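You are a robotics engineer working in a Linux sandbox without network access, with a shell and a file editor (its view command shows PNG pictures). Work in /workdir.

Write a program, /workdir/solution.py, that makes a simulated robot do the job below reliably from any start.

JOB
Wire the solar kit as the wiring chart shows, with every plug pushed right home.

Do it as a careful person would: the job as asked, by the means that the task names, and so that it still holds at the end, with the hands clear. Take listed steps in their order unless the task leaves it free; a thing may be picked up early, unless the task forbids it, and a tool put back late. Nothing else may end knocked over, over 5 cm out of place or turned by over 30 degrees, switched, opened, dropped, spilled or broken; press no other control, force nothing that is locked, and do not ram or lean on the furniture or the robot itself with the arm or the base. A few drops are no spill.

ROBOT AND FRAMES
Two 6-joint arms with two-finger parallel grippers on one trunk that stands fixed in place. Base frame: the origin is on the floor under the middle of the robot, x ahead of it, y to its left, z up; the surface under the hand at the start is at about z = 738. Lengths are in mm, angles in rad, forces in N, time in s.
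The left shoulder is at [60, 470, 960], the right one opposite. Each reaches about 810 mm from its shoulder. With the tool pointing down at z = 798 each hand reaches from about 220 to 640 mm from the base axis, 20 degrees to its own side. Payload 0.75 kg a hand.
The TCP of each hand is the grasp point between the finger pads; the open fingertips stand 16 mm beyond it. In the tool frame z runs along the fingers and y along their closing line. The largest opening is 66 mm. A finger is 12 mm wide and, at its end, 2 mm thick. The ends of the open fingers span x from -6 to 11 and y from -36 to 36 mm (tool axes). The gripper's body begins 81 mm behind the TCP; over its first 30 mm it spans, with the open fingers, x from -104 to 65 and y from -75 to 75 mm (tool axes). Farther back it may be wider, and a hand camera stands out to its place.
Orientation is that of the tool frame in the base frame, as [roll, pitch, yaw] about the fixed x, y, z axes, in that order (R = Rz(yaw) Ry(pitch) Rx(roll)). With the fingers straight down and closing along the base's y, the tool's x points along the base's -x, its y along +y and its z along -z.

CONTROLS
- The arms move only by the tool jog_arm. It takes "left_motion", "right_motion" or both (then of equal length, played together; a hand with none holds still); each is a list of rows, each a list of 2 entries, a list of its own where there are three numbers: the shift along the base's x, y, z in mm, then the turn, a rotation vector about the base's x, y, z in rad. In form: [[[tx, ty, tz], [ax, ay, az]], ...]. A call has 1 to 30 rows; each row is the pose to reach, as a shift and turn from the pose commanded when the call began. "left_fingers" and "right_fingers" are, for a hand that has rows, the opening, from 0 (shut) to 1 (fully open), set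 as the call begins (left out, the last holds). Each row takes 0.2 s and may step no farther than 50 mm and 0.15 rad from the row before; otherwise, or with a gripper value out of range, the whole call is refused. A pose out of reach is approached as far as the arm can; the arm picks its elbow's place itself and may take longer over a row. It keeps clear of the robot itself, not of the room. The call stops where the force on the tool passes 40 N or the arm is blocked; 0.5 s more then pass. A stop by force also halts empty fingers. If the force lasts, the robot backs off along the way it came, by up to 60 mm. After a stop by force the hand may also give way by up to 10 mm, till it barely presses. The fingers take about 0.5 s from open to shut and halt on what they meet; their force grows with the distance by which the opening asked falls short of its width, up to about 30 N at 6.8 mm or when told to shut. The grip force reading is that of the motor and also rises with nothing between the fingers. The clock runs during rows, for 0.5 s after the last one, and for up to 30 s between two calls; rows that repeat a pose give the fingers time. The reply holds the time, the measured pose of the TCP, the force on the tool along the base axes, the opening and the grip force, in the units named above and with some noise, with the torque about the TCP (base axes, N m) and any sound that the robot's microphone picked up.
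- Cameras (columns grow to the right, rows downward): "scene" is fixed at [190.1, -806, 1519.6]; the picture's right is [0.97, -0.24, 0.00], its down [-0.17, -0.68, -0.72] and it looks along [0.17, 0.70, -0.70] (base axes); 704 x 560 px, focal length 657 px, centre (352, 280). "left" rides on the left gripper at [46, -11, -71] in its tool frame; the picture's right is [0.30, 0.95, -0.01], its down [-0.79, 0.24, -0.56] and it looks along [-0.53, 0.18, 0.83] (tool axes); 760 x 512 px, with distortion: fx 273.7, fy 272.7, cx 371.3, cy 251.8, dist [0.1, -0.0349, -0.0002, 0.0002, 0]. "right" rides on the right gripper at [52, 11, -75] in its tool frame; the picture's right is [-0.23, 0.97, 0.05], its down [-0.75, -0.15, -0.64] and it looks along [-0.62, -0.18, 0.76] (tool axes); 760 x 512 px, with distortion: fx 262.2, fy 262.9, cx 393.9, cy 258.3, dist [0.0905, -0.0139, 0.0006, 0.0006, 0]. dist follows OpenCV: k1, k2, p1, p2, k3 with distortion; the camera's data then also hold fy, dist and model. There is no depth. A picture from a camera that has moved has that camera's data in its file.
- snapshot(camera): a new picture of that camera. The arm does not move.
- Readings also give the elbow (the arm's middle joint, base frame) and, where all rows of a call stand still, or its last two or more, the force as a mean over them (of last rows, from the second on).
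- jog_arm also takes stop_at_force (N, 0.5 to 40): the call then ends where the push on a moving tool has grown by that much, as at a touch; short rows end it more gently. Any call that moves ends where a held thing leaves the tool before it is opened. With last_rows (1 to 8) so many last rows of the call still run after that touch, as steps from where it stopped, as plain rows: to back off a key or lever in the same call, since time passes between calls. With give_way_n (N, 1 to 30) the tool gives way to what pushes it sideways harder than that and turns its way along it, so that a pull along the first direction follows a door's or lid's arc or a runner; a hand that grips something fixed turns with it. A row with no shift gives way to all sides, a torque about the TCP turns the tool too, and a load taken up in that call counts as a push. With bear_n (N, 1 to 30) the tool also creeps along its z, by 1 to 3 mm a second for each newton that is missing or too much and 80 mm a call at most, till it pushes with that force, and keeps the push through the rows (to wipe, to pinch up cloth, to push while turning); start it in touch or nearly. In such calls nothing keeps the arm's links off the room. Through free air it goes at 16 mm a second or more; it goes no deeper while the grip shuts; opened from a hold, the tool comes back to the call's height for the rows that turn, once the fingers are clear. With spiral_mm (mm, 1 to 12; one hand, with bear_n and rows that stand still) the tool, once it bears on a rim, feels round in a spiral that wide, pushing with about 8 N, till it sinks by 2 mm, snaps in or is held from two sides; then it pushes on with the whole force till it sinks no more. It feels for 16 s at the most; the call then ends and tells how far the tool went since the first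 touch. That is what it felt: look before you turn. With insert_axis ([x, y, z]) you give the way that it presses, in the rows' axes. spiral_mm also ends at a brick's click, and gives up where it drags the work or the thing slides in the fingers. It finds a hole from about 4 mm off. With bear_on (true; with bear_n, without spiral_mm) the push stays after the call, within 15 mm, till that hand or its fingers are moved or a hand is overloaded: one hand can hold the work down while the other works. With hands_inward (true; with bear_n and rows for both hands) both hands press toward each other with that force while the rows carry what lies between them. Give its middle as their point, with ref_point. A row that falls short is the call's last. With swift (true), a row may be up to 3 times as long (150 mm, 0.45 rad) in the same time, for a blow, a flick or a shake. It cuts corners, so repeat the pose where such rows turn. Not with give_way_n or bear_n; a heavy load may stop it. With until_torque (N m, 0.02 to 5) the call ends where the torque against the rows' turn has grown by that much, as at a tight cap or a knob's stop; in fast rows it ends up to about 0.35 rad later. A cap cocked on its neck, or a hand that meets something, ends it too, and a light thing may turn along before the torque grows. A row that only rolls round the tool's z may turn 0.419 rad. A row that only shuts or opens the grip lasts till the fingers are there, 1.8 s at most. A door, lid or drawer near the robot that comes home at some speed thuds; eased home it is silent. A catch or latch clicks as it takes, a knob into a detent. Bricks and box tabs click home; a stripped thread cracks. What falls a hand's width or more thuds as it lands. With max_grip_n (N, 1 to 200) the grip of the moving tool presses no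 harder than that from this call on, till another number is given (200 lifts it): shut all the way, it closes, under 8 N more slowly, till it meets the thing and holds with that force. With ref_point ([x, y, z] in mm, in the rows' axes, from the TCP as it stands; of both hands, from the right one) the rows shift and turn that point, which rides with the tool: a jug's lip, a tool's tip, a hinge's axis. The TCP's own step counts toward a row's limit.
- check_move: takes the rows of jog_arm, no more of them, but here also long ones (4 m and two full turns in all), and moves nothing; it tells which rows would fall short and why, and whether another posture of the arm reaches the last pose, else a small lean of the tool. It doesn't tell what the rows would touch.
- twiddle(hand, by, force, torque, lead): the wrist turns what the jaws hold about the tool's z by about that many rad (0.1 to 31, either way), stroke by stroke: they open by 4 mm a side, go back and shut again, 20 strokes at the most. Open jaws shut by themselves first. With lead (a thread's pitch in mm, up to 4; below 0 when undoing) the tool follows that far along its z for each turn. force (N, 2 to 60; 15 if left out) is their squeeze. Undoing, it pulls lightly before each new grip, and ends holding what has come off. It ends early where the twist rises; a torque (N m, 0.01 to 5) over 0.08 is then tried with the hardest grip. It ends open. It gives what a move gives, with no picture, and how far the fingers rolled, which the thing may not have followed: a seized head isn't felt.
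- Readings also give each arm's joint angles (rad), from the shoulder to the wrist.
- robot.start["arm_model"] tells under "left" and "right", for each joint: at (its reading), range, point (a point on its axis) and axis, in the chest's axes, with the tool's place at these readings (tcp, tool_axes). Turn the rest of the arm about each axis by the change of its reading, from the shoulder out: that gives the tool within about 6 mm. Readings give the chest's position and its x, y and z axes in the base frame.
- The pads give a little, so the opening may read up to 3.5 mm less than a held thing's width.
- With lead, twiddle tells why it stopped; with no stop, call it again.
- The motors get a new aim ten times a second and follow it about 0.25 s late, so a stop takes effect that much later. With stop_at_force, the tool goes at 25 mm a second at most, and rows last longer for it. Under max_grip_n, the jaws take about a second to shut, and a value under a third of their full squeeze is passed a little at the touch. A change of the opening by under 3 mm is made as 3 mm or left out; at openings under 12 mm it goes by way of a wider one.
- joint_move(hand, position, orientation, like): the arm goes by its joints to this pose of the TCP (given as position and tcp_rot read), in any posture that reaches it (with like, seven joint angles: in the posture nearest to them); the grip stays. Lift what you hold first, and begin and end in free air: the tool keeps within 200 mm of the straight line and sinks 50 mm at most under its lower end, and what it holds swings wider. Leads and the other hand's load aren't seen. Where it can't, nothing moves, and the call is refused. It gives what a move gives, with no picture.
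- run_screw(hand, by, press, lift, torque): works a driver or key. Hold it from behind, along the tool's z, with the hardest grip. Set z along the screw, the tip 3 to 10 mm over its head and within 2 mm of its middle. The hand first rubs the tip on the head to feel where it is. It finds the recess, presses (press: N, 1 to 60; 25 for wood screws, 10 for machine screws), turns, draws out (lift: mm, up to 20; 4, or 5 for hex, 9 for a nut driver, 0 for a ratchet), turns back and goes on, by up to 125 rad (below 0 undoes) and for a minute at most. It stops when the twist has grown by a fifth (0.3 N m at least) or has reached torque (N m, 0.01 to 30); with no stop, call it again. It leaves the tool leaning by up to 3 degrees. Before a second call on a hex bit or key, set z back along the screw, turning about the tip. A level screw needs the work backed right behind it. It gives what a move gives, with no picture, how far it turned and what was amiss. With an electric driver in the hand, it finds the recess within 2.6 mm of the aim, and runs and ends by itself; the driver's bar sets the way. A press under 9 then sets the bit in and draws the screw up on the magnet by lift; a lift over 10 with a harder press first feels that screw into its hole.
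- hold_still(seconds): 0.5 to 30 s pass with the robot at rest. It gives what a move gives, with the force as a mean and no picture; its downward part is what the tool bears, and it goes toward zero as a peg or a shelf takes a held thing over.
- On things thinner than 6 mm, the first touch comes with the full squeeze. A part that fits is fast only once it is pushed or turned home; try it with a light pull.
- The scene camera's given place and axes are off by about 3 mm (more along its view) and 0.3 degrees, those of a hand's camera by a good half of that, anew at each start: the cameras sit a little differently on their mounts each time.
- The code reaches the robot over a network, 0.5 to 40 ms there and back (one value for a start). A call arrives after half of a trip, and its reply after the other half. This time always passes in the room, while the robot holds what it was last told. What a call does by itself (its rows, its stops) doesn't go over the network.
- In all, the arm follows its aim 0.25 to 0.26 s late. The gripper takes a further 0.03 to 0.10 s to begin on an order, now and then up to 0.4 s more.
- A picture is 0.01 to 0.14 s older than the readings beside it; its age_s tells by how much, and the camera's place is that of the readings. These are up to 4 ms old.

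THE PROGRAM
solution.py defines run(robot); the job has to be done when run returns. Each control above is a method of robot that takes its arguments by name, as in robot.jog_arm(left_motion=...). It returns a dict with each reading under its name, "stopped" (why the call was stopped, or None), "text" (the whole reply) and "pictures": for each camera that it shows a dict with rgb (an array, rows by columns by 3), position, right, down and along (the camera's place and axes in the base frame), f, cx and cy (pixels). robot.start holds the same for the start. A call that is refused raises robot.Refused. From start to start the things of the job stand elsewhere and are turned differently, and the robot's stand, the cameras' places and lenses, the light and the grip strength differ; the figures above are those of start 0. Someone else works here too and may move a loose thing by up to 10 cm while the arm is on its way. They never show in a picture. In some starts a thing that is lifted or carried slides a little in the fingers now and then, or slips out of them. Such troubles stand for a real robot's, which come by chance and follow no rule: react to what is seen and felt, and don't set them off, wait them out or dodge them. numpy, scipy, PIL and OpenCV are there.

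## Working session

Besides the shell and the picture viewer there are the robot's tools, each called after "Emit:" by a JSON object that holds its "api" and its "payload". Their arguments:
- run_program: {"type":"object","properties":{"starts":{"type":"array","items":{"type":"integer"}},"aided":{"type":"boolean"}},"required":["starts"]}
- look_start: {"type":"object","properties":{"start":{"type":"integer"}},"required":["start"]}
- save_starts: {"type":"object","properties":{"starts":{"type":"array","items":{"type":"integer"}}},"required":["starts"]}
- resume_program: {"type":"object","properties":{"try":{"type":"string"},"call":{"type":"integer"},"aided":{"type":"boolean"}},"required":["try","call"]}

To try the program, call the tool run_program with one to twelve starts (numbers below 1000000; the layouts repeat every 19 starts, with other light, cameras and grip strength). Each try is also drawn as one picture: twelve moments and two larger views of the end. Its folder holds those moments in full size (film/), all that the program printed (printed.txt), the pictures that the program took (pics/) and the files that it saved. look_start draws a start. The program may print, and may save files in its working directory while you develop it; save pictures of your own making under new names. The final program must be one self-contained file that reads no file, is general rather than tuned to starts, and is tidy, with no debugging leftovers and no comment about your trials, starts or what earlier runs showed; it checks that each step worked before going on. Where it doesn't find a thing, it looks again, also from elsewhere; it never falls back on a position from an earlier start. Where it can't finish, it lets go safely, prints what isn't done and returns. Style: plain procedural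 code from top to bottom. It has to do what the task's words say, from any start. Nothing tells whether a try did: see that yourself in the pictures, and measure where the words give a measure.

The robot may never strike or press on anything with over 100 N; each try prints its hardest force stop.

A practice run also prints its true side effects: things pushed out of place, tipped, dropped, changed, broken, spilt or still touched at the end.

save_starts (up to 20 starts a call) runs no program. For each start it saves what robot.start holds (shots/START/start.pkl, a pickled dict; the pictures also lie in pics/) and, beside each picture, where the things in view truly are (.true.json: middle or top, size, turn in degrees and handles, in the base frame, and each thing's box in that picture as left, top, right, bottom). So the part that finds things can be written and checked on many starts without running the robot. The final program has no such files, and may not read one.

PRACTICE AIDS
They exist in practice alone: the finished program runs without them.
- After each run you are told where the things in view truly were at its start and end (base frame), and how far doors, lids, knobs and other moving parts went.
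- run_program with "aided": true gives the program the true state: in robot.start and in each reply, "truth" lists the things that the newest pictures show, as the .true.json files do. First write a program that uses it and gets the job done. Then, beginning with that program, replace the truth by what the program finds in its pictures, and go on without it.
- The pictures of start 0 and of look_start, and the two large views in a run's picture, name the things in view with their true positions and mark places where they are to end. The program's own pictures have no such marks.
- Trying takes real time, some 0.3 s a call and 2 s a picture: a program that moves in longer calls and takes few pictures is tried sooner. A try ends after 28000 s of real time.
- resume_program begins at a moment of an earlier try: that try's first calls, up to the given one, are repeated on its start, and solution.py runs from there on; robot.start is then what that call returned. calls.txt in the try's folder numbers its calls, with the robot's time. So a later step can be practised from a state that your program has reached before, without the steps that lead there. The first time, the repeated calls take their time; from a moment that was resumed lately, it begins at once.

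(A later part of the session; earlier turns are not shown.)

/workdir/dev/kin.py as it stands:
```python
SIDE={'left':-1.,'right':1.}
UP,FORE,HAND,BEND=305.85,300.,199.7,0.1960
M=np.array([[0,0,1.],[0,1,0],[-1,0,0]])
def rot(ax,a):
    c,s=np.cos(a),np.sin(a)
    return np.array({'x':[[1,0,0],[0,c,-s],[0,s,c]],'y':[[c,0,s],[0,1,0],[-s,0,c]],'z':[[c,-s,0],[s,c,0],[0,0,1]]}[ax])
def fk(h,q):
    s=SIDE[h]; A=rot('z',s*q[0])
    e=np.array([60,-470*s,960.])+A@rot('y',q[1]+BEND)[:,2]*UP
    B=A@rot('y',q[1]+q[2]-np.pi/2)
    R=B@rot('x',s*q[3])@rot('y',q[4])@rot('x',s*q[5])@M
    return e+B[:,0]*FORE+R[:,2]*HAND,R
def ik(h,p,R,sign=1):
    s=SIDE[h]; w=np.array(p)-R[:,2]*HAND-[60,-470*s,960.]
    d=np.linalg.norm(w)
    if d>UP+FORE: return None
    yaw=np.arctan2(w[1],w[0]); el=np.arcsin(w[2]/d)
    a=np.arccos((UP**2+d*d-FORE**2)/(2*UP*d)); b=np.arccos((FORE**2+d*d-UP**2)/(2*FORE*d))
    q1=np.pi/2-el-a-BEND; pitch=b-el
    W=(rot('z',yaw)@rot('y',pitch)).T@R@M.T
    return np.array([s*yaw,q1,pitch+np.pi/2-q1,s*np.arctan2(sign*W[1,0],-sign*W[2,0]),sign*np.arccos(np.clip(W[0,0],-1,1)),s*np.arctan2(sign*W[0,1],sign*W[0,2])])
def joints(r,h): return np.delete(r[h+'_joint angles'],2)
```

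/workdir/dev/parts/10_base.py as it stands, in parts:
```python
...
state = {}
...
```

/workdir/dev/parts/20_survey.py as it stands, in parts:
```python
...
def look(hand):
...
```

```bash
cd /workdir; ls; ls dev dev/parts runs; cat dev/parts/10_base.py
```

```text
dev
pics
runs
shots
solution.py
start0
v
dev:
base0.py
exp1.py
fitk.py
go.py
go2.py
harness.py
kin.py
parts
sfm.py
sfm2.txt
sfm9.txt
sfm_005_start0.pkl
sfm_005_start2.pkl
sfm_005_start9.pkl
t1.py
t2.py
t3.py
t4.py
t5.py
util.py

dev/parts:
10_base.py
20_survey.py

runs:
003_start0
004_start0
005_start0
005_start2
005_start9
006_start0
006_start2
007_start0
007_start2
008_start0
008_start10
008_start13
008_start18
008_start2
008_start7
009_start1
009_start11
009_start12
009_start14
009_start16
009_start17
009_start3
009_start4
009_start5
009_start6
009_start8
009_start9
"""Wires the solar kit: each lead goes from its socket on the charge unit to its device."""
import cv2
import numpy as np
from scipy import ndimage, sparse
from scipy.optimize import least_squares
from scipy.sparse.csgraph import connected_components
from scipy.spatial.transform import Rotation

# The arms. An arm's error has 6 joint offsets, 3 link lengths, the mount's pose and the camera's pose.
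SIDE = {'left': 1.0, 'right': -1.0}
OTHER = {'left': 'right', 'right': 'left'}
LINKS = np.array([305.85, 300.0, 199.7])
ELBOW_SET = 0.196
WRIST_TO_TOOL = np.array([[0, 0, 1.0], [0, 1, 0], [-1, 0, 0]])
JOINT_LOW = np.array([-2.9, -1.0, 0.45, -2.85, -1.65, -2.85])
JOINT_HIGH = np.array([2.9, 1.19, 2.9, 2.85, 2.0, 2.85])
ERROR_SPREAD = np.r_[0.01, 0.015, 0.015, 0.05, 0.04, 0.05, [2.0] * 3, [0.008] * 3, [5.0] * 3, [0.004] * 3, [2.0] * 3]
NO_ERROR = np.zeros(len(ERROR_SPREAD))

SOCKET_HEIGHT = 40.0

state = {}


# ---------------------------------------------------------------- geometry

def frame(rotation=None, place=(0, 0, 0)):
    out = np.eye(4)
    if rotation is not None:
        out[:3, :3] = rotation
    out[:3, 3] = place
    return out


def shift(x=0.0, y=0.0, z=0.0):
    return frame(None, (x, y, z))


def turn(axis, angle):
    out = np.eye(4)
    i, j = {'x': (1, 2), 'y': (2, 0), 'z': (0, 1)}[axis]
    out[i, i] = out[j, j] = np.cos(angle)
    out[j, i] = np.sin(angle)
    out[i, j] = -out[j, i]
    return out


def nudge(six):
    return frame(cv2.Rodrigues(np.array(six[:3], float))[0], six[3:6])


def inverse(pose):
    return frame(pose[:3, :3].T, -pose[:3, :3].T @ pose[:3, 3])


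def apply(pose, points):
    return np.asarray(points, float) @ pose[:3, :3].T + pose[:3, 3]


def gap(new, old):
    """The turn (a rotation vector) and the shift that lead from one pose to another."""
    return np.r_[Rotation.from_matrix(new[:3, :3] @ old[:3, :3].T).as_rotvec(), new[:3, 3] - old[:3, 3]]


def length(vectors):
    return np.linalg.norm(vectors, axis=-1)


def unit(vectors):
    return vectors / np.maximum(length(vectors), 1e-9)[..., None]


def shoulder(hand, error):
    return shift(60, 470 * SIDE[hand], 960) @ nudge(error[9:15])


def forward(hand, joints, error=NO_ERROR):
    q, s, links = joints + error[:6], -SIDE[hand], LINKS + error[6:9]
    return (shoulder(hand, error) @ turn('z', s * q[0]) @ turn('y', q[1] + ELBOW_SET) @ shift(z=links[0])
            @ turn('y', q[2] - ELBOW_SET - np.pi / 2) @ shift(links[1]) @ turn('x', s * q[3]) @ turn('y', q[4])
            @ turn('x', s * q[5]) @ shift(links[2]) @ frame(WRIST_TO_TOOL))


def backward(hand, pose, bend, error=NO_ERROR):
    """The joint angles for a tool pose, with the wrist bent down (1) or up (-1)."""
    s, (upper, fore, wrist) = -SIDE[hand], LINKS + error[6:9]
    local = inverse(shoulder(hand, error)) @ pose @ shift(z=-wrist)
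    far = length(local[:3, 3])
    yaw, rise = np.arctan2(local[1, 3], local[0, 3]), np.arcsin(local[2, 3] / far)
    lean = np.pi / 2 - rise - ELBOW_SET - np.arccos(min((upper ** 2 + far ** 2 - fore ** 2) / (2 * upper * far), 1))
    dip = np.arccos(min((fore ** 2 + far ** 2 - upper ** 2) / (2 * fore * far), 1)) - rise
    w = (turn('y', -dip) @ turn('z', -yaw) @ local)[:3, :3] @ WRIST_TO_TOOL.T
    return np.array([s * yaw, lean, dip + np.pi / 2 - lean, s * np.arctan2(bend * w[1, 0], -bend * w[2, 0]),
                     bend * np.arccos(np.clip(w[0, 0], -1, 1)), s * np.arctan2(bend * w[0, 1], bend * w[0, 2])]) - error[:6]


def tool_at(x, y, z, yaw, tilt):
    """A tool pose, with the fingers tilted forward from straight down; angles in degrees."""
    return shift(x, y, z) @ turn('z', np.radians(yaw)) @ turn('y', np.pi - np.radians(tilt))


# ---------------------------------------------------------------- moving

def call(name, **arguments):
    reply = getattr(state['robot'], name)(**arguments)
    state['now'] = reply
    return reply


def joints_now(hand):
    return np.delete(state['now'][hand + '_joint angles'], 2)


def pose_read(hand):
    now = state['now']
    return frame(Rotation.from_euler('xyz', now[hand + '_tcp_rot']).as_matrix(), now[hand + '_position'])


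def corrected(hand, joints, read, error):
    return forward(hand, joints, error) @ inverse(forward(hand, joints)) @ read


def pose_now(hand):
    """Where the tool truly is, in the work frame."""
    return state['work'] @ corrected(hand, joints_now(hand), pose_read(hand), state['error'][hand])


def joints_for(hand, pose, bend=None):
    bend = bend or (1 if joints_now(hand)[4] + state['error'][hand][4] > 0 else -1)
    return backward(hand, inverse(state['work']) @ pose, bend, state['error'][hand])


def lag_band(joints):
    """How far the command has to lead a joint that falls and one that rises, for friction and weight."""
    load = np.sin(joints[1] + ELBOW_SET)
    return (np.array([-4.8, -12.5 - 30 * load, -15, -6, -2, -3]) / 1000,
            np.array([4.8, -2 - 9 * load, -1.5, -1.5, 2, 4]) / 1000)


def send(commands, **options):
    """Plays lists of commanded tool poses, given by hand."""
    for hand, poses in commands.items():
        steps = [gap(pose, state['command'][hand]) for pose in poses]
        options[hand + '_motion'] = [[step[3:].tolist(), step[:3].tolist()] for step in steps]
    reply = call('jog_arm', **options)
    for hand, poses in commands.items():
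        state['command'][hand] = poses[-1]
    return reply


def swing(hand, joints):
    """Goes to these joint angles in one move, after which the commanded pose is known exactly."""
    aim = joints + np.mean(lag_band(joints), 0)
    pose = forward(hand, aim)
    reply = call('joint_move', hand=hand, position=pose[:3, 3].tolist(), like=np.insert(aim, 2, 0).tolist(),
                 orientation=Rotation.from_matrix(pose[:3, :3]).as_euler('xyz').tolist())
    state['command'][hand] = pose
    return reply


def set_fingers(hand, width, rows=2):
    return send({hand: [state['command'][hand]] * rows}, **{hand + '_fingers': width / 66})
```

```bash
cd /workdir; cat dev/parts/20_survey.py; cat dev/exp1.py; cat dev/harness.py; cat dev/util.py
```

```text
# ---------------------------------------------------------------- pictures

def camera_read(picture):
    axes = np.array([picture['right'], picture['down'], picture['along']]).T
    return frame(Rotation.from_matrix(axes).as_matrix(), picture['position'])


def look(hand):
    picture = state['robot'].snapshot(camera=hand)['pictures'][hand]
    view = {'hand': hand, 'rgb': np.ascontiguousarray(picture['rgb']), 'joints': joints_now(hand),
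            'read': camera_read(picture) @ inverse(state['camera'][hand]), 'width': state['now'][hand + '_width'],
            'focal': np.array([picture['f'], picture.get('fy', picture['f'])]),
            'centre': np.array([picture['cx'], picture['cy']]) - 0.5,
            'dist': np.array(picture.get('dist', np.zeros(5)), float)}
    place_view(view)
    return view


def place_view(view):
    hand = view['hand']
    error = state['error'][hand]
    view['tool'] = state['work'] @ corrected(hand, view['joints'], view['read'], error)
    view['pose'] = view['tool'] @ state['camera'][hand] @ nudge(error[15:])


def project(view, points):
    """The pixels of points in the work frame; those behind or far beside the camera land outside the picture."""
    local = apply(inverse(view['pose']), points)
    depth = np.maximum(local[..., 2], np.maximum(length(local[..., :2]) / 1.9, 1e-6))
    x, y = local[..., 0] / depth, local[..., 1] / depth
    k1, k2, p1, p2, k3 = view['dist']
    r = x * x + y * y
    bulge = (1 + r * (k1 + r * (k2 + r * k3))) * np.where(depth > local[..., 2], 3, 1)
    flat = np.stack([x * bulge + 2 * p1 * x * y + p2 * (r + 2 * x * x), y * bulge + p1 * (r + 2 * y * y) + 2 * p2 * x * y], -1)
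    return flat * view['focal'] + view['centre']


def undistort(view, pixels):
    flat = ((np.reshape(pixels, (-1, 2)) - view['centre']) / view['focal'])[:, None]
    if not len(flat):
        return np.zeros((0, 2))
    return cv2.undistortPointsIter(flat, np.eye(3), view['dist'], None, None, (3, 30, 1e-7))[:, 0]


def sight_lines(view, pixels):
    flat = undistort(view, pixels)
    return unit(np.c_[flat, np.ones(len(flat))]) @ view['pose'][:3, :3].T


def crossing(eyes, lines):
    """The point nearest to some lines of sight, and how well they fix it."""
    across = np.eye(3) - lines[:, :, None] * lines[:, None]
    total = across.sum(0)
    return np.linalg.solve(total + 1e-9 * np.eye(3), np.einsum('nij,nj->i', across, eyes)), np.linalg.eigvalsh(total)[0]


# ---------------------------------------------------------------- calibrating the arms

def link_features(views):
    """Matches features between all pictures. Gives the picture, the place and the track of each sighting."""
    for i, a in enumerate(views):
        if 'links' in a:
            continue
        grey = cv2.cvtColor(a['rgb'], cv2.COLOR_RGB2GRAY)
        keys, marks = cv2.SIFT_create(2000, contrastThreshold=0.012).detectAndCompute(grey, None)
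        a['pixels'] = np.array([key.pt for key in keys]) - 0.25
        a['flat'] = undistort(a, a['pixels'])
        a['marks'] = np.sqrt(marks / marks.sum(1, keepdims=True))
        a['links'] = []
        for j, b in enumerate(views[:i]):
            likeness = a['marks'] @ b['marks'].T
            best = np.argpartition(-likeness, 1, axis=1)[:, :2]
            apart = np.sqrt(np.maximum(2 - 2 * np.take_along_axis(likeness, best, 1), 0))
            mine = np.flatnonzero((apart[:, 0] < 0.78 * apart[:, 1]) & (likeness.argmax(0)[best[:, 0]] == np.arange(len(best)))
                                  & (length(a['pixels'] - b['pixels'][best[:, 0]]) > 4))
            if len(mine) >= 15:
                _, fits = cv2.findEssentialMat(a['flat'][mine], b['flat'][best[mine, 0]], np.eye(3), cv2.RANSAC, 0.999, 0.004)
                if fits is not None and fits.sum() >= 15:
                    mine = mine[fits.ravel() > 0]
                    a['links'].append((j, mine, best[mine, 0]))
    first = np.cumsum([0] + [len(view['flat']) for view in views])
    ends = np.hstack([[first[i] + mine, first[j] + theirs] for i, a in enumerate(views) for j, mine, theirs in a['links']])
    _, track = connected_components(sparse.coo_matrix((np.ones(ends.shape[1]), ends), (first[-1],) * 2), False)
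    keep = np.bincount(track)[track] >= 3
    owner = np.repeat(np.arange(len(views)), np.diff(first))
    return owner[keep], np.vstack([view['flat'] for view in views])[keep], track[keep]


def triangulate(poses, owner, flat, track):
    """Gives the points of the sound tracks, and for each sighting the number of its point or -1."""
    lines = np.einsum('nij,nj->ni', poses[owner, :3, :3], unit(np.c_[flat, np.ones(len(flat))]))
    eyes = poses[owner, :3, 3]
    points, number = [], np.full(len(track), -1)
    for name in np.unique(track):
        mine = np.flatnonzero(track == name)
        point, firmness = crossing(eyes[mine], lines[mine])
        far = length(point - eyes[mine])
        if (firmness > 0.015 and 40 < far.min() and far.max() < 2000 and len(set(owner[mine])) == len(mine)
                and length(unit(point - eyes[mine]) - lines[mine]).max() < 0.15):
            number[mine] = len(points)
            points.append(point)
    return np.array(points), number


def calibrate(views):
    """Fits both arms' errors so that all pictures agree (a bundle adjustment). Gives the points seen."""
    def camera_pose(view, error):
        return corrected(view['hand'], view['joints'], view['read'], error) @ state['camera'][view['hand']] @ nudge(error[15:])

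    def all_poses():
        poses = np.array([camera_pose(view, errors[arm]) for view, arm in zip(views, arms)])
        poses[:, :3, :3] = Rotation.from_rotvec(rests[:, :3]).as_matrix() @ poses[:, :3, :3]
        poses[:, :3, 3] += rests[:, 3:]
        return poses

    def blocks(values, columns, count):
        shape = (values.shape[1] * len(values), values.shape[2] * count)
        return sparse.bsr_matrix((values, columns, np.arange(len(values) + 1)), shape=shape).tocsr()

    size = len(ERROR_SPREAD)
    arms = [list(SIDE).index(view['hand']) for view in views]
    unknown = np.r_[state['error']['left'], state['error']['right'], np.zeros(6 * len(views))]
    errors, rests = unknown[:2 * size].reshape(2, size), unknown[2 * size:].reshape(-1, 6)
    prior = (0.5 / np.r_[ERROR_SPREAD, ERROR_SPREAD, ([0.0012] * 3 + [0.3] * 3) * len(views)]) ** 2
    owner, flat, track = link_features(views)
    points, number = triangulate(all_poses(), owner, flat, track)
    owner, flat, number = owner[number >= 0], flat[number >= 0], number[number >= 0]
    focal = np.array([view['focal'][0] for view in views])[owner, None]
    chain = np.c_[np.zeros((6 * len(views), 2 * size)), np.eye(6 * len(views))]
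    for step in range(24):
        if step % 8 == 0:
            for i, (view, arm) in enumerate(zip(views, arms)):
                here = camera_pose(view, errors[arm])
                slopes = [gap(camera_pose(view, errors[arm] + tiny), here) for tiny in 1e-5 * np.eye(size)]
                chain[6 * i:6 * i + 6, arm * size:(arm + 1) * size] = 1e5 * np.array(slopes).T
        poses = all_poses()[owner]
        offset = points[number] - poses[:, :3, 3]
        local = np.einsum('nji,nj->ni', poses[:, :3, :3], offset)
        depth = np.maximum(local[:, 2:], 20)
        miss = (local[:, :2] / depth - flat) * focal
        weight = (1 + (length(miss) / max(0.7, 20 * 0.7 ** step)) ** 2)[:, None] ** -0.5
        axes = poses[:, :3, :3].transpose(0, 2, 1)
        slope = (axes[:, :2] - (local[:, :2] / depth)[:, :, None] * axes[:, 2:]) * (weight * focal / depth)[:, :, None]
        by_pose = blocks(np.concatenate([np.cross(slope, offset[:, None]), -slope], 2), owner, len(views))
        by_point = blocks(slope, number, len(points))
        firmness = np.tile(1e-5 * np.eye(3), (len(points), 1, 1))
        np.add.at(firmness, number, slope.transpose(0, 2, 1) @ slope)
        slack = blocks(np.linalg.inv(firmness), np.arange(len(points)), len(points))
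        coupling, rest = by_pose.T @ by_point, (miss * weight).ravel()
        normal = chain.T @ (by_pose.T @ by_pose - coupling @ slack @ coupling.T).toarray() @ chain + np.diag(prior)
        pull = chain.T @ (by_pose.T @ rest - coupling @ (slack @ (by_point.T @ rest))) + prior * unknown
        change = -np.linalg.solve(normal, pull)
        unknown += change
        points -= (slack @ (by_point.T @ rest + coupling.T @ (chain @ change))).reshape(-1, 3)
    state['error'] = {hand: errors[arm].copy() for arm, hand in enumerate(SIDE)}
    for view in views:
        place_view(view)
    sound = np.bincount(number, length(miss) < 1) >= np.maximum(3, 0.75 * np.bincount(number))
    return apply(state['work'], points[sound])


# ---------------------------------------------------------------- finding the table and the sockets

def find_rings(view):
    """The pixels of the pale rings with a dark middle that mark the sockets."""
    grey = cv2.resize(view['rgb'].min(2), None, fx=3, fy=3, interpolation=cv2.INTER_CUBIC)
    grey = cv2.GaussianBlur(grey, (0, 0), 1.2)
    hits = []
    for level in np.geomspace(30, 240, 26):
        outlines, family = cv2.findContours((grey > level).astype(np.uint8), cv2.RETR_CCOMP, cv2.CHAIN_APPROX_NONE)
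        for outline, (_, _, child, parent) in zip(outlines, family[0] if outlines else []):
            if parent >= 0 or child < 0 or family[0][child][0] >= 0 or not 50 < len(outline) < 900:
                continue
            ring, hole = cv2.moments(outline), cv2.moments(outlines[child])
            if 0.07 * ring['m00'] < hole['m00'] < 0.4 * ring['m00'] and ring['m00'] > 0.93 * cv2.contourArea(cv2.convexHull(outline)):
                middle, inner = (np.array([m['m10'], m['m01']]) / m['m00'] for m in (ring, hole))
                if length(middle - inner) < 0.06 * ring['m00'] ** 0.5:
                    hits.append(np.r_[(middle - 1) / 3, ring['m00'] / 9])
    hits, rings = np.reshape(hits, (-1, 3)), []
    while len(hits):
        same = length(hits[:, :2] - hits[0, :2]) < 2.5
        if same.sum() >= 2:
            rings.append(np.median(hits[same], 0))
        hits = hits[~same]
    return np.reshape(rings, (-1, 3))


def level_on_table(points, views):
    """Moves the work frame so that the table's top is at z = 0."""
    base = apply(inverse(state['work']), points)
    points = points[(abs(points[:, 2]) < 40) & (base[:, 0] > 220) & (base[:, 0] < 800) & (abs(base[:, 1]) < 750)]
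    terms = np.c_[points[:, :2], np.ones(len(points))]
    plane = np.array([0, 0, max(points[:, 2], key=lambda z: np.sum(abs(points[:, 2] - z) < 3))])
    for spread in (4, 3, 2, 2, 1.5, 1.5, 1, 1, 1):
        weight = 1 / (1 + ((terms @ plane - points[:, 2]) / spread) ** 2)
        plane = np.linalg.lstsq(terms * weight[:, None], points[:, 2] * weight, rcond=None)[0]
    move_work_frame(nudge([plane[1], -plane[0], 0, 0, 0, plane[2]]), views)


def move_work_frame(new, views):
    state['work'] = inverse(new) @ state['work']
    for view in views:
        place_view(view)


def find_sockets(views):
    """The rings that several pictures show in one row above the table, from left to right."""
    for view in views:
        if 'rings' not in view:
            view['rings'] = find_rings(view)
    eyes = np.array([view['pose'][:3, 3] for view in views for _ in view['rings']]).reshape(-1, 3)
    lines = np.vstack([sight_lines(view, view['rings'][:, :2]) for view in views])
    found = []
    for i, j in zip(*np.triu_indices(len(eyes), 1)):
        point, firmness = crossing(eyes[[i, j]], lines[[i, j]])
        if firmness > 0.01 and abs(point[2] - SOCKET_HEIGHT) < 8:
            agree = length(np.cross(point - eyes, lines)) < 1.0 + 0.003 * length(point - eyes)
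            if agree[i] and agree[j]:
                found.append((agree.sum(), crossing(eyes[agree], lines[agree])[0], agree))
    points, used = [], np.zeros(len(eyes), bool)
    for _, point, agree in sorted(found, key=lambda item: -item[0]):
        if (agree & ~used).sum() >= 2 and all(length(point - other) > 25 for other in points):
            points.append(point)
            used |= agree
    points = np.reshape(points, (-1, 3))
    rows = [points[length(np.cross(points - a, unit(b - a))) < 6] for i, a in enumerate(points) for b in points[:i]]
    row = max(rows, key=len, default=points)
    return row[np.argsort(-row[:, 1])]


def update_map(views):
    """Calibrates, and lays the work frame on the table with its y along the sockets and its x into them."""
    level_on_table(calibrate(views), views)
    row = find_sockets(views)
    if len(row) >= 3:
        slope, start = np.polyfit(row[:, 1], row[:, 0], 1)
        new = shift(start) @ turn('z', -np.arctan(slope))
        move_work_frame(new, views)
        row = apply(inverse(new), row)
    return row


def run(robot):
    state.update(robot=robot, now=robot.start, command={}, work=shift(z=-738), error={hand: NO_ERROR for hand in SIDE})
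    state['camera'] = {hand: inverse(pose_read(hand)) @ camera_read(robot.start['pictures'][hand]) for hand in SIDE}
    views=[]
    def visit(hand,pose,bend):
        q=joints_for(hand,pose,bend)
        if (q<JOINT_LOW).any() or (q>JOINT_HIGH).any(): print('skip',hand,pose[:3,3],q); return
        try: swing(hand,q)
        except robot.Refused: return
        views.append(look(hand))
    for hand in SIDE: visit(hand,tool_at(310,SIDE[hand]*480,270,0,5),1)
    for hand,s in SIDE.items():
        for x,y,z,yaw,tilt in [(320,330,260,0,10),(320,180,250,-25,5),(330,40,250,0,10),(350,30,160,-30,35),(340,150,160,15,35),(330,330,170,-40,25),(320,450,200,10,10)]:
            visit(hand,tool_at(x,s*y,z,s*yaw,tilt),1)
    row=update_map(views); print(len(row),state['now']['time'])
    mid=apply(state['work'],[330,0,738])[1]
    for hand,s in SIDE.items():
        for x,y,z,yaw,tilt,bend in [(-110,240,110,-30,30,1),(-110,30,90,0,40,1),(-110,130,90,10,45,1),(-100,150,90,-10,45,-1),(-100,280,90,0,50,-1),(-100,420,100,0,50,-1)]:
            visit(hand,tool_at(x,mid+s*y,z,s*yaw,tilt),bend)
        visit(hand,state['work']@tool_at(310,s*480,1000,0,15),1)
    row=update_map(views); state['sockets']=row
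    print(len(row),row[:,0],np.diff(row[:,1]),row[:,2],state['now']['time'])


# ---- development harness
import pickle as _pickle, traceback as _tb
np.set_printoptions(precision=2, suppress=True, linewidth=200)
_run = run
class _Rec:
    def __init__(s, robot):
        s.r = robot; s.start = robot.start; s.Refused = robot.Refused; s.log = []; s.add('start', {}, robot.start)
    def add(s, n, a, r):
        d = dict(r); d['pictures'] = {c: {k: v for k, v in p.items() if k != 'rgb'} for c, p in r.get('pictures', {}).items()}
        s.log.append((n, a, d))
        if 'truth' in r and r.get('pictures'): s.truth = r['truth']
    def __getattr__(s, n):
        def f(**a):
            try: r = getattr(s.r, n)(**a)
            except s.Refused as e:
                s.log.append((n, a, str(e))); print('REFUSED', n, e); raise
            s.add(n, a, r)
            extra = [l for l in r['text'].split('\n') if not l.startswith(('left_', 'right_', 'chest', 'time', 'taken')) and 'joints allow' not in l]
            if extra and n != 'check_move': print('   #%d' % (len(s.log) - 1), extra)
            return r
        return f
def run(robot):
    rec = _Rec(robot)
    try: _run(rec)
    except Exception: print(_tb.format_exc())
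    finally:
        _pickle.dump(rec.log, open('log.pkl', 'wb'))
        _pickle.dump({k: v for k, v in state.items() if k in ('error', 'work', 'camera', 'sockets', 'command', 'dbg', 'tips', 'plugged')}, open('state.pkl', 'wb'))
import json,pickle,numpy as np,cv2
from scipy.spatial.transform import Rotation as Ro
np.set_printoptions(precision=3,suppress=True,linewidth=200)
def camR(p): return np.array([p['right'],p['down'],p['along']],float).T
def K(p): return np.array([[p['f'],0,p['cx']],[0,p.get('fy',p['f']),p['cy']],[0,0,1.]])
def D(p): return np.array(p.get('dist',[0]*5),float)
def rays(p,uv):
    n=cv2.undistortPointsIter(np.array(uv,float).reshape(-1,1,2),K(p),D(p),None,None,(3,30,1e-6)).reshape(-1,2)
    return np.c_[n,np.ones(len(n))]@camR(p).T
def onz(p,uv,z):
    r=rays(p,uv); o=np.array(p['position']); return o+r*((z-o[2])/r[:,2:3])
def proj(p,X):
    X=(np.array(X,float).reshape(-1,3)-p['position'])@camR(p)
    return cv2.projectPoints(X,np.zeros(3),np.zeros(3),K(p),D(p))[0].reshape(-1,2)
def start(i): return pickle.load(open(f'/workdir/shots/{i}/start.pkl','rb'))
def truth(i):
    seen={}
    for c in ('scene','left','right'):
        for t in json.load(open(f'/workdir/shots/{i}/pics/000_{c}.true.json'))['things']:
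            seen[(t['name'],tuple(t['centre']))]=t
    return [seen[k] for k in sorted(seen)]
def sheet(ims,n,path,q=90):
    ims=list(ims)
    while len(ims)%n: ims.append(np.zeros_like(ims[0]))
    cv2.imwrite(path,np.vstack([np.hstack(ims[i:i+n]) for i in range(0,len(ims),n)]),[1,q])
exec(open('/workdir/dev/kin.py').read())
def views(run):
    L=pickle.load(open(f'/workdir/runs/{run}/log.pkl','rb')); V=[]
    for d in L:
        for c,p in d['pictures'].items():
            p=dict(p); p['cam']=c; p['d']=d
            if p['rgb'].ndim<3: p['rgb']=cv2.imdecode(p['rgb'],1)[...,::-1].copy()
            V.append(p)
    return V
def cviews(run):
    V=views(run); V=[v for v in V if v['cam']!='scene']+[v for v in V if v['cam']=='scene'][-1:]
    s=pickle.load(open(f'/workdir/dev/sfm_{run}.pkl','rb'))
    for v,R,C in zip(V,s['R'],s['C']):
        v['position']=C; v['right'],v['down'],v['along']=R.T
    return V
def plane_view(v,o,ex,ey,w,h,res):
    a,b=np.meshgrid((np.arange(w)-w/2)*res,(np.arange(h)-h/2)*res)
    X=np.array(o)+a[...,None]*ex+b[...,None]*ey
    uv=proj(v,X).astype(np.float32).reshape(h,w,2)
    Y=(X-v['position'])@camR(v); uv[(Y[...,2]<1)|(np.hypot(Y[...,0],Y[...,1])>1.9*Y[...,2])]=-9
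    return cv2.remap(v['rgb'][...,::-1],uv,None,cv2.INTER_CUBIC)
```

```bash
cd /workdir; ls runs/008_start0 runs/008_start0/pics runs/009_start1/pics | head -150; du -sh runs; ls v | head -100; free -m
```

```text
runs/008_start0:
calls.txt
film
film.png
log.pkl
pics
printed.txt
solution.py
state.pkl

runs/008_start0/pics:
000_left.json
000_left.png
000_right.json
000_right.png
000_scene.json
000_scene.png
002_left.json
002_left.png
004_right.json
004_right.png
007_left.json
007_left.png
009_left.json
009_left.png
011_left.json
011_left.png
013_left.json
013_left.png
016_left.json
016_left.png
018_left.json
018_left.png
020_left.json
020_left.png
023_right.json
023_right.png
025_right.json
025_right.png
027_right.json
027_right.png
029_right.json
029_right.png
032_right.json
032_right.png
034_right.json
034_right.png
036_right.json
036_right.png
039_left.json
039_left.png
041_left.json
041_left.png
043_left.json
043_left.png
046_left.json
046_left.png
048_left.json
048_left.png
050_left.json
050_left.png
053_left.json
053_left.png
055_right.json
055_right.png
057_right.json
057_right.png
059_right.json
059_right.png
062_right.json
062_right.png
064_right.json
064_right.png
066_right.json
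066_right.png
069_right.json
069_right.png

runs/009_start1/pics:
000_left.json
000_left.png
000_right.json
000_right.png
000_scene.json
000_scene.png
002_left.json
002_left.png
004_right.json
004_right.png
007_left.json
007_left.png
009_left.json
009_left.png
011_left.json
011_left.png
013_left.json
013_left.png
016_left.json
016_left.png
018_left.json
018_left.png
020_left.json
020_left.png
023_right.json
023_right.png
025_right.json
025_right.png
027_right.json
027_right.png
029_right.json
029_right.png
032_right.json
032_right.png
034_right.json
034_right.png
036_right.json
036_right.png
039_left.json
039_left.png
041_left.json
041_left.png
043_left.json
043_left.png
046_left.json
046_left.png
048_left.json
048_left.png
050_left.json
050_left.png
053_left.json
053_left.png
055_right.json
055_right.png
057_right.json
057_right.png
059_right.json
059_right.png
062_right.json
062_right.png
064_right.json
064_right.png
066_right.json
066_right.png
069_right.json
069_right.png
609M	runs
a.jpg
b.jpg
ortho.jpg
scene_a.jpg
scene_b.jpg
scene_c.jpg
               total        used        free      shared  buff/cache   available
Mem:            3984         338        3402          13         467        3646
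Swap:              0           0           0
```

View /workdir/start0/pics/000_scene.png

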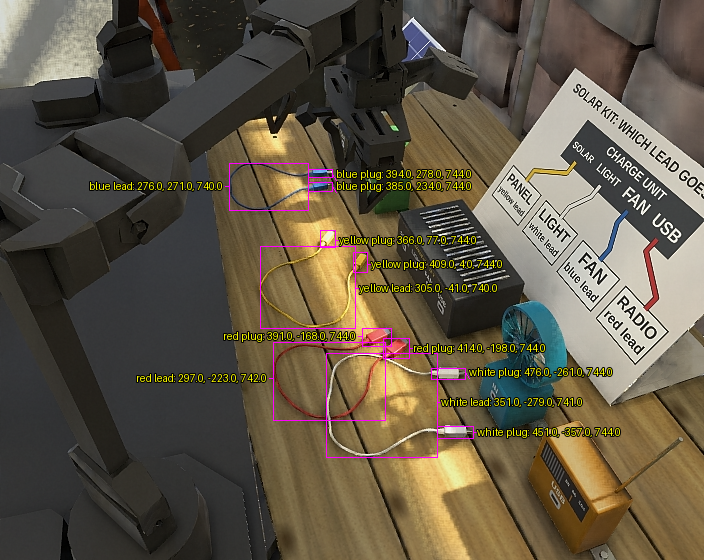

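```bash
cd /workdir; cat > dev/rp.py <<'EOF'
import glob,pickle,os,json,sys
for _f in sorted(glob.glob('/workdir/dev/parts/*.py')): exec(compile(open(_f).read(),_f,'exec'))
np.set_printoptions(precision=2,suppress=True,linewidth=200)
class _Fake:
    def snapshot(s,camera): return s.reply
def load(run):
    d=glob.glob(f'/workdir/runs/{run}')[0]
    log=pickle.load(open(d+'/log.pkl','rb')); state.clear(); state.update(pickle.load(open(d+'/state.pkl','rb')))
    pics=[p for p in sorted(glob.glob(d+'/pics/*.png'),key=lambda p:int(os.path.basename(p).split('_')[0])) if not os.path.basename(p).startswith('000')]
    state['robot']=_Fake(); V=[]; k=0; T={}
    for i,(n,a,r) in enumerate(log):
        if isinstance(r,str): continue
        if n=='snapshot':
            c=a['camera']; p=pics[k]; k+=1
            if c=='scene': continue
            r['pictures'][c]['rgb']=cv2.imread(p)[...,::-1]
            state['robot'].reply=r; v=look(c); v['call']=i; v['truth']=r.get('truth'); v['time']=state['now']['time']; V.append(v)
            for t in r.get('truth') or []: T[(t['name'],tuple(t['centre']))]=t
        elif 'left_position' in r: state['now']=r
    return V,[T[k] for k in sorted(T)],log
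def sheet(ims,n,path,q=90):
    ims=list(ims)
    while len(ims)%n: ims.append(np.zeros_like(ims[0]))
    cv2.imwrite(path,np.vstack([np.hstack(ims[i:i+n]) for i in range(0,len(ims),n)])[...,::-1],[1,q])
SURVEYS=sorted([os.path.basename(p) for p in glob.glob('/workdir/runs/00[89]_*')],key=lambda s:int(s.split('start')[1]))
EOF
cat > dev/t6.py <<'EOF'
exec(open('/workdir/dev/rp.py').read())
V,T,log=load('008_start0')
print(len(V)); 
for t in T: print(t)
sheet([cv2.resize(v['rgb'][::-1,::-1],None,fx=.5,fy=.5,interpolation=cv2.INTER_AREA) for v in V],4,'/workdir/v/a.jpg')
EOF
python3 dev/t6.py
```

```text
30
{'name': 'blue lead', 'centre': [276.0, 271.0, 740.0], 'corners': [[213.0, 250.0, 740.0], [273.0, 195.0, 740.0], [371.0, 281.0, 744.0], [251.0, 349.0, 740.0]], 'top_z': 744.0}
{'name': 'blue plug', 'centre': [385.0, 234.0, 744.0], 'size': [13.0, 12.0, 50.0], 'yaw': -87.0, 'tilt': 90, 'foot_top_z': [738.0, 750.0]}
{'name': 'blue plug', 'centre': [394.0, 278.0, 744.0], 'size': [13.0, 12.0, 50.0], 'yaw': -96.0, 'tilt': 90, 'foot_top_z': [738.0, 750.0]}
{'name': 'red lead', 'centre': [297.0, -223.0, 742.0], 'corners': [[243.0, -262.0, 743.0], [324.0, -290.0, 745.0], [394.0, -209.0, 744.0], [244.0, -163.0, 740.0]], 'top_z': 745.0}
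{'name': 'red plug', 'centre': [391.0, -168.0, 744.0], 'size': [18.0, 12.0, 49.0], 'yaw': -73.0, 'tilt': 90, 'foot_top_z': [738.0, 750.0]}
{'name': 'red plug', 'centre': [414.0, -198.0, 744.0], 'size': [18.0, 12.0, 49.0], 'yaw': -61.0, 'tilt': 89, 'foot_top_z': [738.0, 750.0]}
{'name': 'white lead', 'centre': [351.0, -279.0, 741.0], 'corners': [[290.0, -337.0, 742.0], [429.0, -352.0, 744.0], [454.0, -255.0, 744.0], [327.0, -199.0, 740.0]], 'top_z': 744.0}
{'name': 'white plug', 'centre': [451.0, -357.0, 744.0], 'size': [13.0, 12.0, 50.0], 'yaw': -105.0, 'tilt': 90, 'foot_top_z': [738.0, 750.0]}
{'name': 'white plug', 'centre': [476.0, -261.0, 744.0], 'size': [13.0, 12.0, 50.0], 'yaw': -105.0, 'tilt': 90, 'foot_top_z': [738.0, 750.0]}
{'name': 'wiring chart', 'centre': [758.0, -136.0, 878.0], 'size': [443.0, 203.0, 280.0], 'yaw': -84.0, 'tilt': 0, 'foot_top_z': [738.0, 1018.0]}
{'name': 'yellow lead', 'centre': [305.0, -41.0, 740.0], 'corners': [[232.0, -13.0, 740.0], [296.0, -120.0, 740.0], [395.0, -14.0, 744.0], [352.0, 60.0, 744.0]], 'top_z': 744.0}
{'name': 'yellow plug', 'centre': [366.0, 77.0, 744.0], 'size': [13.0, 12.0, 50.0], 'yaw': -40.0, 'tilt': 90, 'foot_top_z': [738.0, 750.0]}
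{'name': 'yellow plug', 'centre': [409.0, 4.0, 744.0], 'size': [13.0, 12.0, 50.0], 'yaw': -39.0, 'tilt': 90, 'foot_top_z': [738.0, 750.0]}
```

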